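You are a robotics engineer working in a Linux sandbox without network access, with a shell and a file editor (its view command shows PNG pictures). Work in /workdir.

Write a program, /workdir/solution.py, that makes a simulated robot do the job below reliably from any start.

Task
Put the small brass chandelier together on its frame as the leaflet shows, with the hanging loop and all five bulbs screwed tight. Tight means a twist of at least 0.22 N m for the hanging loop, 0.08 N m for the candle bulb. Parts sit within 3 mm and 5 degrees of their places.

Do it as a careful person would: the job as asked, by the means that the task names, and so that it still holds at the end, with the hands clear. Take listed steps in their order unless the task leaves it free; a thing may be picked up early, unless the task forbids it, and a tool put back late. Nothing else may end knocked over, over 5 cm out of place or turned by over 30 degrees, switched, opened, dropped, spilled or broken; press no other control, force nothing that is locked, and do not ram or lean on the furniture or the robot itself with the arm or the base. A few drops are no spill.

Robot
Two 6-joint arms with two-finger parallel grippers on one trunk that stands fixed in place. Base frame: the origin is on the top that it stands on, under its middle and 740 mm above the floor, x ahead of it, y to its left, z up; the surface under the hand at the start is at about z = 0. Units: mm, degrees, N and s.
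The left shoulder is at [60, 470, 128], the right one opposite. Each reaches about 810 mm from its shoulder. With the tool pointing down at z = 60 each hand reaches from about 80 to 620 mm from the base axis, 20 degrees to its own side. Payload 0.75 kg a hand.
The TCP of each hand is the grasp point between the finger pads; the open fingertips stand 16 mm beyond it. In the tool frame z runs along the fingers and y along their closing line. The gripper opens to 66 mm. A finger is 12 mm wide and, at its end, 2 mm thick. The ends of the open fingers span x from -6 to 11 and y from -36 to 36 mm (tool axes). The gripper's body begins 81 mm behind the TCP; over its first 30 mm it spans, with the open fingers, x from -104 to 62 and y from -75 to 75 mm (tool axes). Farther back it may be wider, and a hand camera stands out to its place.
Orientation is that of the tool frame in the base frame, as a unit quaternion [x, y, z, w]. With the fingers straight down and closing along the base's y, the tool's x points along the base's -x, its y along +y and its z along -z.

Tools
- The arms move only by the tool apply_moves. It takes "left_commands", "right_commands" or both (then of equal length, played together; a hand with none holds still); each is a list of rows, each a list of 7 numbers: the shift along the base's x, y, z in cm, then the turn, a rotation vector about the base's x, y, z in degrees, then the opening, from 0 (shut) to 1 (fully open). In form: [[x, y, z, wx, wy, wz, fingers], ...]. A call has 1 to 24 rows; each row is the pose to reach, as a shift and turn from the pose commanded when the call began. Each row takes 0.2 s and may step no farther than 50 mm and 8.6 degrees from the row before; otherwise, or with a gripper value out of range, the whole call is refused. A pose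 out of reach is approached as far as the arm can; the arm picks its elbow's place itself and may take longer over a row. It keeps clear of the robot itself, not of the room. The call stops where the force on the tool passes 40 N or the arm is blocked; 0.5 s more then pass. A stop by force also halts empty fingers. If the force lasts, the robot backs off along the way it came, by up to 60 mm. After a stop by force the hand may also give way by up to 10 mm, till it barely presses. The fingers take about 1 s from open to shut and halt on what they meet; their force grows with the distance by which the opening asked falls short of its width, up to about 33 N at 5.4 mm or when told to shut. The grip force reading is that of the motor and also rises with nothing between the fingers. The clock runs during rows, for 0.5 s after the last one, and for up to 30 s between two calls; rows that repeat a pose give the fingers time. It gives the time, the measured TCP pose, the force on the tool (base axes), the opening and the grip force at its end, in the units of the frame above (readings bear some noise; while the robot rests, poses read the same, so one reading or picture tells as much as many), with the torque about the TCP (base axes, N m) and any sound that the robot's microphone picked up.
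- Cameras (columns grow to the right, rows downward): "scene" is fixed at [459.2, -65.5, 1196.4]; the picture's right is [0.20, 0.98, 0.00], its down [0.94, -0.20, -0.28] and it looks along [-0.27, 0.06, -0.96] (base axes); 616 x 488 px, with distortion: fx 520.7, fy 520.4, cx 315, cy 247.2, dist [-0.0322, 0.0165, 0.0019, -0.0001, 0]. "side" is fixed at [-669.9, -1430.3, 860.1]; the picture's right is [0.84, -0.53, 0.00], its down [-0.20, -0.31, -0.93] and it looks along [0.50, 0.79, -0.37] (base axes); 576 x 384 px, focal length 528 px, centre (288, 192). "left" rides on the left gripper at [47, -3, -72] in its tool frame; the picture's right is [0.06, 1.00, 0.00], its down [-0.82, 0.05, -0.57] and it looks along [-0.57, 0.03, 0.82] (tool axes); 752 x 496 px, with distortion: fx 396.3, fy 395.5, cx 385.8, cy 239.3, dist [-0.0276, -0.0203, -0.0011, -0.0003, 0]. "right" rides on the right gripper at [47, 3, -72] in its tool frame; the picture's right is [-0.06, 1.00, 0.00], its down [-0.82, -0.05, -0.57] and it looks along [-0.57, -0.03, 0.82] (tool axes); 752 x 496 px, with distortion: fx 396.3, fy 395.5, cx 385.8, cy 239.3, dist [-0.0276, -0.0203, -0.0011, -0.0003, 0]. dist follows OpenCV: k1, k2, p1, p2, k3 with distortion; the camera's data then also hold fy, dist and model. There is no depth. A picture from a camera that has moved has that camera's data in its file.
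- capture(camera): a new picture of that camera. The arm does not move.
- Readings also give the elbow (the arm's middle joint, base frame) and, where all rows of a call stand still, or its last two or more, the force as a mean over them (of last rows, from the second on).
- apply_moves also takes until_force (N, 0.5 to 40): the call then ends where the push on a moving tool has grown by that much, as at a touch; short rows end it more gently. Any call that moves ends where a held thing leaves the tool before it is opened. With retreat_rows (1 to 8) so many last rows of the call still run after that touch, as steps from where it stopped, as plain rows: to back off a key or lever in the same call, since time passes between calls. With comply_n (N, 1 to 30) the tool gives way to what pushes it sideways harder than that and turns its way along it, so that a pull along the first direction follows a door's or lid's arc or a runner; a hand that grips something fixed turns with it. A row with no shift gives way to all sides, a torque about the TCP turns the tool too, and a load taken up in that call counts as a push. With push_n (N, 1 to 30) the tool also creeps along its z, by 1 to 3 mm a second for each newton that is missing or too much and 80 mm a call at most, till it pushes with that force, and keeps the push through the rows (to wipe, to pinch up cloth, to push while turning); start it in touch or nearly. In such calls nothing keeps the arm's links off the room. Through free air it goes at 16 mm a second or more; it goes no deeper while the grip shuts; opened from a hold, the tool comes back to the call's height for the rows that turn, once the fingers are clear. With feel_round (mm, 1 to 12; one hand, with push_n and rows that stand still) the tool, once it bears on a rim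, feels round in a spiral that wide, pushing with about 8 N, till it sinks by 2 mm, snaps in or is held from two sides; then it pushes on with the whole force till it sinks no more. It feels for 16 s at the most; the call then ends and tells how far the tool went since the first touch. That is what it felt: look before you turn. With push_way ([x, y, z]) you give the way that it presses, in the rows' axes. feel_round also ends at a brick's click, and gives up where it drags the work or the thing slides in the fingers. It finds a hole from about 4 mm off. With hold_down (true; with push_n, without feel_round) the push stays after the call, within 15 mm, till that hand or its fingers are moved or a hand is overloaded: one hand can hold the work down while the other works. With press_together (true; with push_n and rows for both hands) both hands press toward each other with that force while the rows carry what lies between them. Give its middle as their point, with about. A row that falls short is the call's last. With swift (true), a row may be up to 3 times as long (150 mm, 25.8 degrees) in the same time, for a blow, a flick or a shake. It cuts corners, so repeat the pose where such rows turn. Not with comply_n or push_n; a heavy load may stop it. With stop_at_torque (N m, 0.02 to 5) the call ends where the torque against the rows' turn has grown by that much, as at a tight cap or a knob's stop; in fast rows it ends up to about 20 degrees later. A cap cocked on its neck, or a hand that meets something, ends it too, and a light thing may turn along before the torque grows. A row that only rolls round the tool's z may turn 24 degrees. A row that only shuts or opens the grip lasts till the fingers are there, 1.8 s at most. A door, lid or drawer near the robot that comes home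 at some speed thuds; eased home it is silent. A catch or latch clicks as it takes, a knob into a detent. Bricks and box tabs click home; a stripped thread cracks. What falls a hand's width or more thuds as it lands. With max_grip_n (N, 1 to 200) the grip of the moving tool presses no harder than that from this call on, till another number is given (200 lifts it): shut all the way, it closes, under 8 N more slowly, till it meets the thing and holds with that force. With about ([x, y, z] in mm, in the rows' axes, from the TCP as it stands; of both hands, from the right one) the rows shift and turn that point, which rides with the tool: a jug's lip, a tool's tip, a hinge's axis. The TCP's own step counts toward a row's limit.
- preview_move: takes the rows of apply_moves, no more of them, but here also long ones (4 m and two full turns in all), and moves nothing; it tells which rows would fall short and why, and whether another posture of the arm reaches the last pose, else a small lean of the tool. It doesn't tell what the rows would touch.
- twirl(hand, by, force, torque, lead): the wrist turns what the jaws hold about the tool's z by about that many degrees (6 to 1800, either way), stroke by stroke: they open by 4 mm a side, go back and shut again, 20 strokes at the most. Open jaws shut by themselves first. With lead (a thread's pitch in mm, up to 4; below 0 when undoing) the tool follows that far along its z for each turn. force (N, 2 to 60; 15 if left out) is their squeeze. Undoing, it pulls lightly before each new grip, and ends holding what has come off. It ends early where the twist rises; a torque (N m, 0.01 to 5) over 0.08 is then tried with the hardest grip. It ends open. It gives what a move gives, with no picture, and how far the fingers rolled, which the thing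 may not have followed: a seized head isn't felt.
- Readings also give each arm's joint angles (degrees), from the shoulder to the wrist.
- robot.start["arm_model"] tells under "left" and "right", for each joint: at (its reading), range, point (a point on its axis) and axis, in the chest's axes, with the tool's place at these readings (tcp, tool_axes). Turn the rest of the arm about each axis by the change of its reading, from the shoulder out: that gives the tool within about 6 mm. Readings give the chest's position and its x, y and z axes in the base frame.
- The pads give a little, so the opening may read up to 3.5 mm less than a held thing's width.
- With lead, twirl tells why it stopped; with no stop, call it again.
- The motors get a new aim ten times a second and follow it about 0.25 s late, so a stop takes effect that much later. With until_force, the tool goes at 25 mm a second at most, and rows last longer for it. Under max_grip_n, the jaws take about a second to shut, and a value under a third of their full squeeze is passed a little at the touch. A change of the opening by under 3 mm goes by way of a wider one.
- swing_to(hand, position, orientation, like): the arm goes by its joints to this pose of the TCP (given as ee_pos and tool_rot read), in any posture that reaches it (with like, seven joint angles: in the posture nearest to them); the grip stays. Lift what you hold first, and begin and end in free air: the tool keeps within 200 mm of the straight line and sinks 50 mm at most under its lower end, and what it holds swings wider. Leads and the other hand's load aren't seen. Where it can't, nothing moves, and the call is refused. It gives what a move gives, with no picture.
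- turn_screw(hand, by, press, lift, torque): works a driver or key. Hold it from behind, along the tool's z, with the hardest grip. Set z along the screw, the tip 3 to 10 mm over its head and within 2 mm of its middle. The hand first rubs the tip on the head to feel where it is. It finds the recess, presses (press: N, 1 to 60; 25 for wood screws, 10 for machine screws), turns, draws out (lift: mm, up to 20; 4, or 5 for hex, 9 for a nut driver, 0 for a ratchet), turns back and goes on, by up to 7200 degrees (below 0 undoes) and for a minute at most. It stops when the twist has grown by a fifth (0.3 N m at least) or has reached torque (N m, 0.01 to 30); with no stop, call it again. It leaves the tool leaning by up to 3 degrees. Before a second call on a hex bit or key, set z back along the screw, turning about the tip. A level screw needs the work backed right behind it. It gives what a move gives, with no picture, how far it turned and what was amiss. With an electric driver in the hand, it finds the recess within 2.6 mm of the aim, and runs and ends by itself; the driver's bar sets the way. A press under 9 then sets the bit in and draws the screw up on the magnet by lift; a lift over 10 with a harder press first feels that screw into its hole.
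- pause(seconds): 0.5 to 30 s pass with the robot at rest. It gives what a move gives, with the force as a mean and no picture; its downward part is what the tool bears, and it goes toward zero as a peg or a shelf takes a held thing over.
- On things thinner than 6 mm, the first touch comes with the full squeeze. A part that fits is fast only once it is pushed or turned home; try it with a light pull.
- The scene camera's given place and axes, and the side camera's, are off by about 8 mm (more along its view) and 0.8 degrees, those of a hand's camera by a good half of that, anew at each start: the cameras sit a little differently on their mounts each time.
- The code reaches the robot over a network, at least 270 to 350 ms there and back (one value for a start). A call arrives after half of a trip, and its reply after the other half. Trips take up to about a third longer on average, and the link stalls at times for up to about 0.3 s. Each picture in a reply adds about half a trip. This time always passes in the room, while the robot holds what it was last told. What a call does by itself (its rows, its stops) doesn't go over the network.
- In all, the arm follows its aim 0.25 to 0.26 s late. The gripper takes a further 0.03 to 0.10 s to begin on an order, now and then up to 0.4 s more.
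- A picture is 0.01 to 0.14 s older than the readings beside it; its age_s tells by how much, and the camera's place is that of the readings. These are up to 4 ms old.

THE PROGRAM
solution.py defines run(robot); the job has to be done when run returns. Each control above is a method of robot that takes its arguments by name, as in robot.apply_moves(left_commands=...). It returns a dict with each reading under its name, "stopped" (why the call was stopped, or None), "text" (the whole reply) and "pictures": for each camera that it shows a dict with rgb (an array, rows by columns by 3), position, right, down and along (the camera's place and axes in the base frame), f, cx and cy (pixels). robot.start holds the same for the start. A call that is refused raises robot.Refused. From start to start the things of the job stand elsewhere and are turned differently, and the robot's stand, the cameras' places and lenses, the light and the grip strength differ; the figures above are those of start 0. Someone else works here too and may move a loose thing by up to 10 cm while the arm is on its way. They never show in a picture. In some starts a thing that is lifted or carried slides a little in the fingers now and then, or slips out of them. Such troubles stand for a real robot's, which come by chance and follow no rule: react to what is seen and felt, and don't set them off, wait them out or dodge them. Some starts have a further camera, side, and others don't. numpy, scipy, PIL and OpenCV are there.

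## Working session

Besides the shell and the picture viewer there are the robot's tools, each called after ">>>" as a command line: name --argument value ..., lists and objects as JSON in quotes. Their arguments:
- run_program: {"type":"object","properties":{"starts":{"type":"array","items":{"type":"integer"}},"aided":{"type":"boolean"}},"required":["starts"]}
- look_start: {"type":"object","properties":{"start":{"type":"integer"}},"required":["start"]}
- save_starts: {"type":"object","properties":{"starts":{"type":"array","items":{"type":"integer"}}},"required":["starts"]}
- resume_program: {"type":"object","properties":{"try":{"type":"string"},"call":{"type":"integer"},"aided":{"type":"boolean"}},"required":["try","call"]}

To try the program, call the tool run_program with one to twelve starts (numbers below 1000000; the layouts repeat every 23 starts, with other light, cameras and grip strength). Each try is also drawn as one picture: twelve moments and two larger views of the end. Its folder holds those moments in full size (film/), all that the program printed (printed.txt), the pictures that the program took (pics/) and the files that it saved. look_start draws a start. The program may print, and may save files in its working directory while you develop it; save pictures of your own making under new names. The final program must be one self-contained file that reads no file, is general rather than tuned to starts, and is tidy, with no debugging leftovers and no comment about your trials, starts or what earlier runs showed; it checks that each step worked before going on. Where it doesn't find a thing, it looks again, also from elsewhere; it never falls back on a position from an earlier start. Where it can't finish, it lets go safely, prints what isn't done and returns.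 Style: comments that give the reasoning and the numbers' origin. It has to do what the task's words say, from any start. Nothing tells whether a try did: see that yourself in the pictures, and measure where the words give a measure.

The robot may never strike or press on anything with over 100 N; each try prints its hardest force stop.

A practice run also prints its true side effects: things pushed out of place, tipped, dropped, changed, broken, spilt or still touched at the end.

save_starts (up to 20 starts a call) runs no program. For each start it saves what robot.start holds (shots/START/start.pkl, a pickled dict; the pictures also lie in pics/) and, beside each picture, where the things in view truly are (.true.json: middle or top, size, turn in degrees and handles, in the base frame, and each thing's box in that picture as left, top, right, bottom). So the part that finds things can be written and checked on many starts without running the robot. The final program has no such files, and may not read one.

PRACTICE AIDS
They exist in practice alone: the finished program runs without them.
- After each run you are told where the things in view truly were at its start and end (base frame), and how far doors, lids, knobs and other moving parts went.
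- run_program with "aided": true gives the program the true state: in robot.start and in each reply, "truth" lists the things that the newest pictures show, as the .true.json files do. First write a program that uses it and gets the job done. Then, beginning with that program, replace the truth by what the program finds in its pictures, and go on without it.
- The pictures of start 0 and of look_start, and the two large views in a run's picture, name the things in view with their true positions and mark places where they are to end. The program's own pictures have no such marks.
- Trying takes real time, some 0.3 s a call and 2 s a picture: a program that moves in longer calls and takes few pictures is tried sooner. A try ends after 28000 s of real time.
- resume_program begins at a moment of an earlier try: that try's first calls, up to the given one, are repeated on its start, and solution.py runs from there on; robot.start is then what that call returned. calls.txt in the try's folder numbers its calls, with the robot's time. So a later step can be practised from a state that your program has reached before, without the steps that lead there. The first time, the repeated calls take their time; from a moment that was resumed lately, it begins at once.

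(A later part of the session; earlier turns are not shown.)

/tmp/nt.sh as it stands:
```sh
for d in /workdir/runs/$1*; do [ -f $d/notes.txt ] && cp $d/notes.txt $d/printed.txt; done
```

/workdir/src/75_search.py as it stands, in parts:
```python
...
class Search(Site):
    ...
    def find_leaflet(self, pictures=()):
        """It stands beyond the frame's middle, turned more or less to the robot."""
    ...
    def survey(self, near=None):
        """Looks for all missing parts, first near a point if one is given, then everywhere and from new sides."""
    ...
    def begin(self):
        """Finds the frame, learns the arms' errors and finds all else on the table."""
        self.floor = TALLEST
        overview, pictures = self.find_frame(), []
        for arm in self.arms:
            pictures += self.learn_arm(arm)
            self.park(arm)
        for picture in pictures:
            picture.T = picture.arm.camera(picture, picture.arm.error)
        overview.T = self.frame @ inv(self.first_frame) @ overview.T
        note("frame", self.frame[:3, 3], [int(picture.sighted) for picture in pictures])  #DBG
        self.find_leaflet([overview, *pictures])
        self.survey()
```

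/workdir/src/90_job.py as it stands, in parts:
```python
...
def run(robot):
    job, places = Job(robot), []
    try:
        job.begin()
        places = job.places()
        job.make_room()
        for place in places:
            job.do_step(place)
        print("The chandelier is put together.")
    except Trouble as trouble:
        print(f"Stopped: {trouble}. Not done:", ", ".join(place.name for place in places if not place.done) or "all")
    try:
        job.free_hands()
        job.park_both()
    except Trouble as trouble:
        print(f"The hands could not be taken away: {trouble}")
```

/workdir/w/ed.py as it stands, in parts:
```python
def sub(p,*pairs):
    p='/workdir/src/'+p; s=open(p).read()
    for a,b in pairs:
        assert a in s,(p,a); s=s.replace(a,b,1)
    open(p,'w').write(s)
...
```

```bash
cd /workdir; ls -la runs/038_start10005 runs/038_start7001; for d in runs/038*; do echo $d $(ls $d/pics | wc -l) $(cat $d/notes.txt 2>/dev/null | wc -l) $(cat $d/calls.txt 2>/dev/null | wc -l); done; ls -d runs/03[6-9]* | head -30; tail -5 runs/038_start10005/notes.txt
```

```text
runs/038_start10005:
total 124
drwxr-xr-x  4 agent agent   4096 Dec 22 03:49 .
drwxr-xr-x 86 agent agent   4096 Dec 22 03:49 ..
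drwxr-xr-x  2 agent agent   4096 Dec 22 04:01 .link
-rw-r--r--  1 agent agent    173 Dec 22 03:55 notes.txt
drwxr-xr-x  2 agent agent   4096 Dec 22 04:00 pics
-rw-r--r--  1 agent agent      0 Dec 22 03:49 printed.txt
-rw-r--r--  1 agent agent 105982 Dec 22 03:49 solution.py

runs/038_start7001:
total 124
drwxr-xr-x  4 agent agent   4096 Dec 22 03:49 .
drwxr-xr-x 86 agent agent   4096 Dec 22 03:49 ..
drwxr-xr-x  2 agent agent   4096 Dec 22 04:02 .link
-rw-r--r--  1 agent agent    173 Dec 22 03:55 notes.txt
drwxr-xr-x  2 agent agent   4096 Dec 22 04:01 pics
-rw-r--r--  1 agent agent      0 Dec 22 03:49 printed.txt
-rw-r--r--  1 agent agent 105982 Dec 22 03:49 solution.py
runs/038_start10005 58 3 0
runs/038_start10006 58 3 0
runs/038_start10007 58 18 0
runs/038_start10010 58 17 0
runs/038_start10011 58 19 0
runs/038_start10014 58 3 0
runs/038_start10018 58 3 0
runs/038_start10027 58 3 0
runs/038_start7001 58 3 0
runs/038_start7007 58 3 0
runs/036_start111
runs/036_start3015
runs/036_start7001
runs/036_start7004
runs/036_start7007
runs/036_start7016
runs/036_start7019
runs/036_start7022
runs/038_start10005
runs/038_start10006
runs/038_start10007
runs/038_start10010
runs/038_start10011
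runs/038_start10014
runs/038_start10018
runs/038_start10027
runs/038_start7001
runs/038_start7007
3 overview [305.7   8.6   0. ] [-0.  -0.   0.5] 330 0.94 
31 frame [302.9  10.9   0. ] [1, 1, 1, 1, 1, 1, 1, 1, 1, 1] 
31 leaflet 0.28 [ 551.2 -284.3] -89.44 594 0.94 0.97 
```

```bash
cd /workdir/w; rm -rf ../runs/038_*; python3 - <<'E'
from ed import *
sub('75_search.py',('''        self.find_leaflet([overview, *pictures])
        self.survey()
''','''        self.find_leaflet([overview, *pictures])
'''),('''"""Finds the frame, learns the arms' errors and finds all else on the table."""''','''"""Finds the frame, learns the arms' errors, and finds the leaflet, the one tall thing in the way."""'''))
sub('90_job.py',('''        job.begin()
''','''        job.begin()
        job.survey()
'''))
E
grep -n "floor" ../src/75_search.py; python3 mk.py
```

```text
110:            self.floor = TALLEST
112:            self.floor = 0.0
180:            self.floor = SHAPES["bulb"].skin[:, 2].max() + 10  # the tallest loose part, in its holder
182:            self.floor = 0.0
193:        self.floor = TALLEST
```

>>> run_program --starts '[7001,7007,10005,10006,10014,10027]' --aided false

```text
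start 7001: the program ran to its end; ended at 1643 s after 610 calls; force stops 0; side effects: none; picture: runs/039_start7001/film.png
truly, at the start (base frame, mm): brass column middle [260.0, 141.0, 41.0], turned -56.0 degrees; brass crown middle [473.0, 241.0, 12.0], turned -74.0 degrees; candle sleeve middle [213.0, 428.0, 29.0], turned -86.0 degrees; candle sleeve middle [132.0, 328.0, 29.0], turned -95.0 degrees; candle sleeve middle [167.0, 205.0, 29.0], turned -111.0 degrees; candle sleeve middle [215.0, 321.0, 29.0], turned -102.0 degrees; candle sleeve middle [207.0, 269.0, 29.0], turned -107.0 degrees; hanging loop middle [266.0, 457.0, 27.0], turned -84.0 degrees; candle bulb middle [313.0, -173.0, 52.0], turned -121.0 degrees; candle bulb middle [279.0, -229.0, 52.0], turned -121.0 degrees; candle bulb middle [245.0, -285.0, 52.0], turned -121.0 degrees; candle bulb middle [352.0, -235.0, 52.0], turned -121.0 degrees; candle bulb middle [318.0, -291.0, 52.0], turned -121.0 degrees; bulb holder middle [307.0, -246.0, 11.0], turned -121.0 degrees; leaflet middle [563.0, -288.0, 133.0], turned -89.0 degrees
truly, at the end (base frame, mm): brass column middle [350.0, 10.0, 127.0], turned -49.0 degrees; brass crown middle [350.0, 10.0, 180.0], turned -111.0 degrees; candle sleeve middle [202.0, 9.0, 123.0], turned -54.0 degrees; candle sleeve middle [304.0, 150.0, 123.0], turned -2.0 degrees; candle sleeve middle [470.0, -76.0, 123.0], turned -110.0 degrees; candle sleeve middle [305.0, -131.0, 123.0], turned -12.0 degrees; candle sleeve middle [470.0, 97.0, 123.0], turned 78.0 degrees; hanging loop middle [350.0, 10.0, 219.0], turned -62.0 degrees; candle bulb middle [313.0, -173.0, 52.0], turned -122.0 degrees; candle bulb middle [470.0, 97.0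, 182.0], turned -10.0 degrees; candle bulb middle [244.0, -284.0, 52.0], turned -129.0 degrees; candle bulb middle [352.0, -235.0, 52.0], turned -122.0 degrees; candle bulb middle [295.0, -283.0, 39.0], turned -135.0 degrees; bulb holder middle [307.0, -246.0, 11.0], turned -122.0 degrees; leaflet middle [563.0, -288.0, 133.0], turned -89.0 degrees; tall side middle [320.0, 724.0, 51.0], turned 0.0 degrees
bulb 1: the right hand can't bring the bulb to its place
bulb 1: the right hand can't bring the bulb to its place
bulb 1: the right hand can't bring the bulb to its place
bulb 1: the right hand can't bring the bulb to its place
bulb 1: the right hand can't bring the bulb to its place
bulb 2: the bulb is not where it was
Stopped: not found: bulb. Not done: bulb 2, bulb 3, bulb 4, bulb 5
cpu 983 calls 610

start 7007: the program ran to its end; ended at 1900 s after 718 calls; force stops 0; side effects: none; picture: runs/039_start7007/film.png
truly, at the start (base frame, mm): brass column middle [253.0, 203.0, 41.0], turned -89.0 degrees; brass crown middle [362.0, 287.0, 12.0], turned -102.0 degrees; candle sleeve middle [38.0, 347.0, 29.0], turned -53.0 degrees; candle sleeve middle [77.0, 209.0, 29.0], turned -119.0 degrees; candle sleeve middle [306.0, 134.0, 29.0], turned -66.0 degrees; candle sleeve middle [246.0, 362.0, 29.0], turned -89.0 degrees; candle sleeve middle [294.0, 306.0, 29.0], turned -107.0 degrees; hanging loop middle [249.0, 420.0, 27.0], turned -76.0 degrees; candle bulb middle [65.0, -173.0, 52.0], turned -64.0 degrees; candle bulb middle [94.0, -232.0, 52.0], turned -64.0 degrees; candle bulb middle [124.0, -291.0, 52.0], turned -64.0 degrees; candle bulb middle [139.0, -173.0, 52.0], turned -64.0 degrees; candle bulb middle [168.0, -232.0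, 52.0], turned -64.0 degrees; leaflet middle [457.0, -236.0, 133.0], turned -77.0 degrees
truly, at the end (base frame, mm): brass column middle [300.0, 10.0, 127.0], turned 0.0 degrees; brass crown middle [300.0, 10.0, 180.0], turned 77.0 degrees; candle sleeve middle [254.0, 150.0, 123.0], turned -110.0 degrees; candle sleeve middle [420.0, -77.0, 123.0], turned -132.0 degrees; candle sleeve middle [152.0, 10.0, 123.0], turned 45.0 degrees; candle sleeve middle [255.0, -130.0, 123.0], turned -16.0 degrees; candle sleeve middle [420.0, 97.0, 123.0], turned -34.0 degrees; hanging loop middle [300.0, 10.0, 219.0], turned 113.0 degrees; candle bulb middle [420.0, 97.0, 182.0], turned -22.0 degrees; candle bulb middle [254.0, -131.0, 182.0], turned 158.0 degrees; candle bulb middle [152.0, 10.0, 182.0], turned -161.0 degrees; candle bulb middle [254.0, 151.0, 182.0], turned -54.0 degrees; candle bulb middle [420.0, -77.0, 182.0], turned -176.0 degrees; leaflet middle [474.0, -245.0, 133.0], turned -101.0 degrees; bulb holder middle [124.0, -217.0, 11.0], turned -64.0 degrees; tall side middle [270.0, 724.0, 51.0], turned 0.0 degrees
The chandelier is put together.
cpu 464 calls 718

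start 10005: the program ran to its end; ended at 1937 s after 741 calls; force stops 0; side effects: none; picture: runs/039_start10005/film.png
truly, at the start (base frame, mm): brass column middle [379.0, 128.0, 41.0], turned -98.0 degrees; brass crown middle [371.0, 382.0, 12.0], turned -87.0 degrees; candle sleeve middle [222.0, 453.0, 29.0], turned -75.0 degrees; candle sleeve middle [67.0, 191.0, 29.0], turned -119.0 degrees; candle sleeve middle [190.0, 303.0, 29.0], turned -53.0 degrees; candle sleeve middle [135.0, 310.0, 29.0], turned -106.0 degrees; candle sleeve middle [297.0, 242.0, 29.0], turned -117.0 degrees; hanging loop middle [312.0, 314.0, 27.0], turned -109.0 degrees; candle bulb middle [291.0, -203.0, 52.0], turned -110.0 degrees; candle bulb middle [269.0, -265.0, 52.0], turned -110.0 degrees; candle bulb middle [247.0, -327.0, 52.0], turned -110.0 degrees; candle bulb middle [342.0, -256.0, 52.0], turned -110.0 degrees; candle bulb middle [320.0, -318.0, 52.0], turned -110.0 degrees; bulb holder middle [300.0, -276.0, 11.0], turned -110.0 degrees; leaflet middle [547.0, -286.0, 133.0], turned -90.0 degrees
truly, at the end (base frame, mm): brass column middle [300.0, 10.0, 127.0], turned -19.0 degrees; brass crown middle [300.0, 10.0, 180.0], turned -141.0 degrees; candle sleeve middle [254.0, 150.0, 123.0], turned 33.0 degrees; candle sleeve middle [420.0, -77.0, 123.0], turned -118.0 degrees; candle sleeve middle [420.0, 97.0, 123.0], turned 87.0 degrees; candle sleeve middle [254.0, -131.0, 123.0], turned 161.0 degrees; candle sleeve middle [152.0, 10.0, 123.0], turned -87.0 degrees; hanging loop middle [300.0, 10.0, 219.0], turned -77.0 degrees; candle bulb middle [152.0, 10.0, 182.0], turned -110.0 degrees; candle bulb middle [254.0,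 -131.0, 182.0], turned 23.0 degrees; candle bulb middle [420.0, 97.0, 182.0], turned -134.0 degrees; candle bulb middle [420.0, -77.0, 182.0], turned 42.0 degrees; candle bulb middle [254.0, 151.0, 182.0], turned -84.0 degrees; bulb holder middle [300.0, -277.0, 11.0], turned -109.0 degrees; leaflet middle [547.0, -286.0, 133.0], turned -90.0 degrees; tall side middle [270.0, 724.0, 51.0], turned 0.0 degrees
The chandelier is put together.
cpu 449 calls 741

start 10006: the program ran to its end; ended at 1857 s after 724 calls; force stops 0; side effects: none; picture: runs/039_start10006/film.png
truly, at the start (base frame, mm): brass column middle [258.0, 202.0, 41.0], turned -100.0 degrees; brass crown middle [455.0, 323.0, 12.0], turned -89.0 degrees; candle sleeve middle [127.0, 283.0, 29.0], turned -127.0 degrees; candle sleeve middle [142.0, 363.0, 29.0], turned -91.0 degrees; candle sleeve middle [115.0, 170.0, 29.0], turned -114.0 degrees; candle sleeve middle [357.0, 235.0, 29.0], turned -121.0 degrees; candle sleeve middle [352.0, 323.0, 29.0], turned -104.0 degrees; hanging loop middle [280.0, 337.0, 27.0], turned -90.0 degrees; candle bulb middle [313.0, -115.0, 52.0], turned -86.0 degrees; candle bulb middle [317.0, -181.0, 52.0], turned -86.0 degrees; candle bulb middle [322.0, -247.0, 52.0], turned -86.0 degrees; candle bulb middle [381.0, -143.0, 52.0], turned -86.0 degrees; candle bulb middle [385.0, -209.0, 52.0], turned -86.0 degrees; leaflet middle [541.0, -263.0, 133.0], turned -92.0 degrees; bulb holder middle [350.0, -179.0, 11.0], turned -86.0 degrees
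truly, at the end (base frame, mm): brass column middle [300.0, 10.0, 127.0], turned 5.0 degrees; brass crown middle [300.0, 10.0, 180.0], turned 125.0 degrees; candle sleeve middle [254.0, -131.0, 123.0], turned -31.0 degrees; candle sleeve middle [255.0, 151.0, 123.0], turned 135.0 degrees; candle sleeve middle [420.0, -77.0, 123.0], turned -98.0 degrees; candle sleeve middle [420.0, 97.0, 123.0], turned 35.0 degrees; hanging loop middle [300.0, 10.0, 219.0], turned -19.0 degrees; candle bulb middle [152.0, 10.0, 182.0], turned -177.0 degrees; candle bulb middle [420.0, -77.0, 182.0], turned -116.0 degrees; candle bulb middle [420.0, 97.0, 182.0], turned -87.0 degrees; candle bulb middle [254.0, -131.0, 182.0], turned -157.0 degrees; candle bulb middle [254.0, 151.0, 182.0], turned -76.0 degrees; bulb holder middle [350.0, -179.0, 11.0], turned -86.0 degrees; leaflet middle [541.0, -263.0, 133.0], turned -92.0 degrees; tall side middle [270.0, 724.0, 51.0], turned 0.0 degrees
The chandelier is put together.
cpu 440 calls 724

start 10014: the program ran to its end; ended at 1842 s after 744 calls; force stops 0; side effects: none; picture: runs/039_start10014/film.png
truly, at the start (base frame, mm): brass column middle [260.0, 141.0, 41.0], turned -56.0 degrees; brass crown middle [473.0, 241.0, 12.0], turned -74.0 degrees; candle sleeve middle [213.0, 428.0, 29.0], turned -86.0 degrees; candle sleeve middle [132.0, 328.0, 29.0], turned -95.0 degrees; candle sleeve middle [167.0, 205.0, 29.0], turned -111.0 degrees; candle sleeve middle [215.0, 321.0, 29.0], turned -102.0 degrees; candle sleeve middle [207.0, 269.0, 29.0], turned -107.0 degrees; hanging loop middle [266.0, 457.0, 27.0], turned -84.0 degrees; candle bulb middle [313.0, -173.0, 52.0], turned -121.0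 degrees; candle bulb middle [279.0, -229.0, 52.0], turned -121.0 degrees; candle bulb middle [245.0, -285.0, 52.0], turned -121.0 degrees; candle bulb middle [352.0, -235.0, 52.0], turned -121.0 degrees; candle bulb middle [318.0, -291.0, 52.0], turned -121.0 degrees; bulb holder middle [307.0, -246.0, 11.0], turned -121.0 degrees; leaflet middle [563.0, -288.0, 133.0], turned -89.0 degrees
truly, at the end (base frame, mm): brass column middle [350.0, 10.0, 127.0], turned -49.0 degrees; brass crown middle [350.0, 11.0, 180.0], turned 148.0 degrees; candle sleeve middle [202.0, 10.0, 123.0], turned 42.0 degrees; candle sleeve middle [305.0, 150.0, 123.0], turned 103.0 degrees; candle sleeve middle [470.0, -76.0, 123.0], turned -118.0 degrees; candle sleeve middle [304.0, -130.0, 123.0], turned -18.0 degrees; candle sleeve middle [469.0, 97.0, 123.0], turned 57.0 degrees; hanging loop middle [350.0, 10.0, 219.0], turned -15.0 degrees; candle bulb middle [202.0, 10.0, 182.0], turned -120.0 degrees; candle bulb middle [470.0, 97.0, 182.0], turned -145.0 degrees; candle bulb middle [304.0, 151.0, 182.0], turned 32.0 degrees; candle bulb middle [304.0, -131.0, 182.0], turned 27.0 degrees; candle bulb middle [470.0, -77.0, 182.0], turned -36.0 degrees; bulb holder middle [306.0, -247.0, 11.0], turned -121.0 degrees; leaflet middle [563.0, -288.0, 133.0], turned -89.0 degrees; tall side middle [320.0, 724.0, 51.0], turned 0.0 degrees
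The chandelier is put together.
cpu 422 calls 744

start 10027: the program ran to its end; ended at 1978 s after 746 calls; force stops 0; side effects: none; picture: runs/039_start10027/film.png
truly, at the start (base frame, mm): brass column middle [357.0, 157.0, 41.0], turned -77.0 degrees; brass crown middle [460.0, 264.0, 12.0], turned -66.0 degrees; candle sleeve middle [109.0, 333.0, 29.0], turned -64.0 degrees; candle sleeve middle [105.0, 228.0, 29.0], turned -108.0 degrees; candle sleeve middle [50.0, 195.0, 29.0], turned -100.0 degrees; candle sleeve middle [302.0, 350.0, 29.0], turned -104.0 degrees; candle sleeve middle [315.0, 291.0, 29.0], turned -102.0 degrees; hanging loop middle [277.0, 430.0, 27.0], turned -116.0 degrees; candle bulb middle [158.0, -178.0, 52.0], turned -59.0 degrees; candle bulb middle [192.0, -235.0, 52.0], turned -59.0 degrees; candle bulb middle [225.0, -292.0, 52.0], turned -59.0 degrees; candle bulb middle [232.0, -173.0, 52.0], turned -59.0 degrees; candle bulb middle [265.0, -230.0, 52.0], turned -59.0 degrees; leaflet middle [487.0, -187.0, 133.0], turned -107.0 degrees; bulb holder middle [220.0, -218.0, 11.0], turned -59.0 degrees
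truly, at the end (base frame, mm): brass column middle [300.0, 10.0, 127.0], turned 45.0 degrees; brass crown middle [300.0, 10.0, 180.0], turned -110.0 degrees; candle sleeve middle [254.0, 151.0, 123.0], turned 180.0 degrees; candle sleeve middle [255.0, -131.0, 123.0], turned -7.0 degrees; candle sleeve middle [420.0, -76.0, 123.0], turned 180.0 degrees; candle sleeve middle [152.0, 11.0, 123.0], turned -21.0 degrees; candle sleeve middle [420.0, 97.0, 123.0], turned -127.0 degrees; hanging loop middle [300.0, 10.0, 219.0], turned -30.0 degrees; candle bulb middle [420.0, 97.0, 182.0], turned -31.0 degrees; candle bulb middle [152.0, 10.0, 182.0], turned 68.0 degrees; candle bulb middle [420.0, -77.0, 182.0], turned 85.0 degrees; candle bulb middle [254.0, -131.0, 182.0], turned 13.0 degrees; candle bulb middle [254.0, 151.0, 182.0], turned -101.0 degrees; bulb holder middle [220.0, -219.0, 11.0], turned -59.0 degrees; leaflet middle [487.0, -187.0, 133.0], turned -107.0 degrees; tall side middle [270.0, 724.0, 51.0], turned 0.0 degrees
column: the column does not sit in the fingers as it should
column: the column is not where it was
The chandelier is put together.
cpu 451 calls 746
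```

```bash
cd /workdir; sh /tmp/nt.sh 039; f=runs/039_start7001/notes.txt; sed -n '/GRIP hanging loop/,/DONE hanging/p' $f | grep -v "swept\|  shut\|try" | cut -c1-150; sed -n '/DONE sleeve 5/,$p' $f | grep -v "swept\|   shut\|try" | cut -c1-150
```

```text
96 GRIP hanging loop left [266.2 459.8  -0.1] up 1.0 pitch 35.0 depth -10.0 score 37.7 
99  spot [ 0.2  0.7  0.2  0.1 -0.2  0. ] 111 0.84 [k12]
101  spot [-0.2 -0.1 -0.  -0.3 -0.1 -1.1] 206 0.84 [k13]
107  held [-1.3  0.9 -0.2  0.2  1.5] 124 0.83 est tilt 1.41 [k14]
109  held [ 0.4  0.2 -0.1  0.   0. ] 135 0.77 est tilt 0.16 [k15]
109  local [0.  0.1 0.1 0.  0.1 0. ] 51 1.0 [k16]
110    over [-0.7 -0.4  5.6] tilt [ 0.  -0.1] F [ 0.5 -1.   1.3] w 5.9 
111    down [ 0.6  0.1 -1.3] tilt [-0.7  0.4] F [-1.5  2.9 10.8] w 5.9 
  TEXT 112 the left tool went since the first touch: [0.3, -0.3, -0.8]
112    felt [ 1.4 -0.9 -2.1] tilt [-1.4  1.4] F [-0.6 -0.1  7.1] w 5.9 
114    turned [ 0.5 -0.8 -2.4] tilt [-2.4  0.7] F [ 2.2 -2.  11.9] w 5.9 
115    pulled [ 0.1 -0.1 -2.2] tilt [-1.9 -0.8] F [ 4.5 -5.5  1.7] w 5.9 
116    pulled [-0.1  0.1 -2. ] tilt [-1.7 -1.2] F [ 4.7 -6.6 -3.3] w 5.9 
117    pulled [ 0.   0.2 -2. ] tilt [-1.8 -1.6] F [ 6.  -7.9 -5.8] w 5.9 
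120  stroke 157.5 left 15.0 45 
123  spot [-0.3  0.6 -0.3 -0.   0.3 -2.1] 89 0.75 [k17]
125  spot [ 0.6 -0.4  0.3  0.  -0.7 -0. ] 180 0.78 [k18]
  STOP 202 stopped in row 12 (left hand): the torque grew by the amount asked; the commanded pose is now the measured one
210  spot [-0.5  0.3  0.3  0.1 -0.3 -0.1] 120 0.49 [k19]
210 DONE hanging loop [ -0.5   0.3   0.3   0.3  -0.2 -70.1] 
325 DONE sleeve 5 [ -0.3  -0.7  -0.9   0.1  -0.2 -15.1] 
325 GRIP bulb 1 right [ 324.3 -288.6    8.1] up 1.0 pitch 55.0 depth 6.0 score 26.39 
330  spot [ 0.2 -0.9  0.2  0.  -0.1  0. ] 120 0.94 [k50]
332  spot [ 0.3  0.8  0.2  0.1 -0.4 -0. ] 179 0.82 [k51]
336  shut 32.5 [ 1.7  0.6  0.8  0.  -0.2  0.1] 
338  held [ 0.1 -2.1  0.2 -2.1 -1.3] 159 0.67 est tilt 2.14 [k52]
bulb 1: the right hand can't bring the bulb to its place
344  set down [ 0.9  0.1 -0.7  0.4  0.4 -0.7] [-2.8 -2.3  9.5] 32.5 
347 GRIP bulb 1 right [ 324.8 -288.7    8.5] up 1.0 pitch 55.0 depth 6.0 score 26.39 
350  spot [ 0.3 -0.   0.  -0.1  0.5 -0. ] 106 0.97 [k53]
352  spot [-0.2  0.6  0.1  0.1  0.1  0. ] 180 0.84 [k54]
356  shut 32.7 [ 0.2  1.  -0.2  0.2 -0.1 -0. ] 
358  held [ 0.2 -1.3  0.5 -1.7 -2.7] 157 0.8 est tilt 3.39 [k55]
bulb 1: the right hand can't bring the bulb to its place
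364  set down [-0.1  0.4 -0.9  0.4  0.3 -0.4] [-2.2 -1.1  8.5] 32.7 
367 GRIP bulb 1 right [ 250.4 -282.8    8. ] up 1.0 pitch 55.0 depth 6.0 score 26.39 
371  spot [-0.6 -0.9 -0.  -0.  -0.1  0. ] 106 0.82 [k56]
373  spot [ 0.2 -0.3  0.1 -0.1 -0.3 -0. ] 180 0.76 [k57]
376  shut 32.4 [ 0.6  0.2 -0.3  0.1 -0.1 -0.1] 
378  held [-0.4 -0.4  0.  -0.8 -2.5] 157 0.85 est tilt 3.1 [k58]
bulb 1: the right hand can't bring the bulb to its place
  STOP 383 stopped in row 8 (right hand): the force on the tool changed by as much as was asked; the commanded pose now lies on the row's line, as far
384  set down [ 0.8  0.7 -0.4 -0.3 -0.4  0.2] [-0.1  0.7 -0.1] 32.4 
387 GRIP bulb 1 right [ 250.  -283.9    8. ] up 1.0 pitch 55.0 depth 6.0 score 25.69 
391  spot [ 0.5  1.1  0.2  0.1  0.2 -0. ] 106 0.98 [k59]
393  spot [-0.3  0.9 -0.1  0.4  0.1  0. ] 179 0.8 [k60]
397  shut 32.4 [-0.1  0.8  0.2  0.2  0.   0.1] 
399  held [  0.4  -0.5   7.4   0.4 -12.3] 155 0.88 est tilt 12.66 [k61]
bulb 1: the right hand can't bring the bulb to its place
405  set down [ 0.3  0.4 -0.1  0.5  0.  -0. ] [-1.8 -2.1  9.9] 32.4 
408 GRIP bulb 1 right [ 324.9 -288.1    8.6] up 1.0 pitch 55.0 depth 6.0 score 24.0 
411  spot [-1.   0.7  0.3  0.   0.1 -0. ] 106 0.94 [k62]
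413  spot [ 0.1 -0.1 -0.5 -0.   0.1  0. ] 178 0.88 [k63]
416  shut 32.9 [-1.2  1.3 -1.5  0.1  0.2  0.1] 
418  held [-0.4 -1.   0.1 -3.1 -2.9] 154 0.73 est tilt 4.67 [k64]
bulb 1: the right hand can't bring the bulb to its place
  STOP 424 stopped in row 6 (right hand): the force on the tool changed by as much as was asked; the commanded pose now lies on the row's line, as far
425  set down [-1.8  0.1 12.   0.3  0.7 -0.1] [-0.8 -0.  -0.3] 31.9 
428 GRIP bulb 1 right [ 284.6 -226.2    8. ] up 1.0 pitch 55.0 depth 6.0 score 23.93 
432  spot [-1.3 -1.6  0.1 -0.1 -0.1  0. ] 107 0.92 [k65]
434  spot [ 0.9 -0.  -0.1  0.  -0.3  0. ] 181 0.73 [k66]
439  shut 32.9 [ 0.1  0.7 -0.1  0.4 -0.  -0.4] 
441  held [ 0.2  0.   0.   0.2 -0. ] 158 0.81 est tilt 0.34 [k67]
444  held [-0.   0.1  0.2  0.  -0. ] 157 0.83 est tilt 1.18 [k68]
444  local [0. 0. 0. 0. 0. 0.] 0 0.0 [k69]
445    over [-0.3 -0.6  0.9] tilt [0.7 0.3] F [0.8 1.1 1.5] w 32.9 
446    down [ 0.8  0.1 -5.3] tilt [ 0.  -0.5] F [3.1 2.4 5.2] w 32.9 
448    turned [ 2.7 -0.9 -6. ] tilt [-1.1 -0.7] F [-0.8 -3.1  2.2] w 32.9 
449    pulled [ 2.3 -0.6 -5.5] tilt [ 0.4 -0.8] F [ 3.1  3.  -2.2] w 33.0 
450    pulled [ 2.5 -0.8 -5.4] tilt [ 0.3 -0.8] F [ 5.1  5.6 -3.4] w 33.0 
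451    pulled [-2.6 -0.1 -3.7] tilt [ 1.5 -0.1] F [ 0.7  1.5 -1.9] w 32.1 
452    pulled [-1.9 -0.  -3.4] tilt [ 1.1 -0.1] F [ 6.8  9.2 -8.4] w 32.1 
455  stroke 157.5 left -7.5 45 
460  spot [-0.2 -0.1  0.   0.2 -0.2 -0. ] 109 0.93 [k70]
462  spot [ 0.4  0.1 -0.9 -0.1 -0.2 -0. ] 169 0.92 [k71]
  STOP 510 stopped in row 5 (left hand): the torque grew by the amount asked; the commanded pose is now the measured one
517  spot [-0.6  0.  -0.2 -0.  -0.1 -0. ] 113 0.98 [k72]
517 DONE bulb 1 [ -0.6   0.   -0.2   0.   -0.1 -40.7] 
517 GRIP bulb 2 right [ 324.1 -287.6    8.3] up 1.0 pitch 50.0 depth 6.0 score 33.98 
522  spot [ 3.6 -1.5  0.7 -0.1 -0.2  0. ] 118 0.25 [k73]
bulb 2: the bulb is not where it was
Stopped: not found: bulb. Not done: bulb 2, bulb 3, bulb 4, bulb 5
cpu 983 calls 610
```

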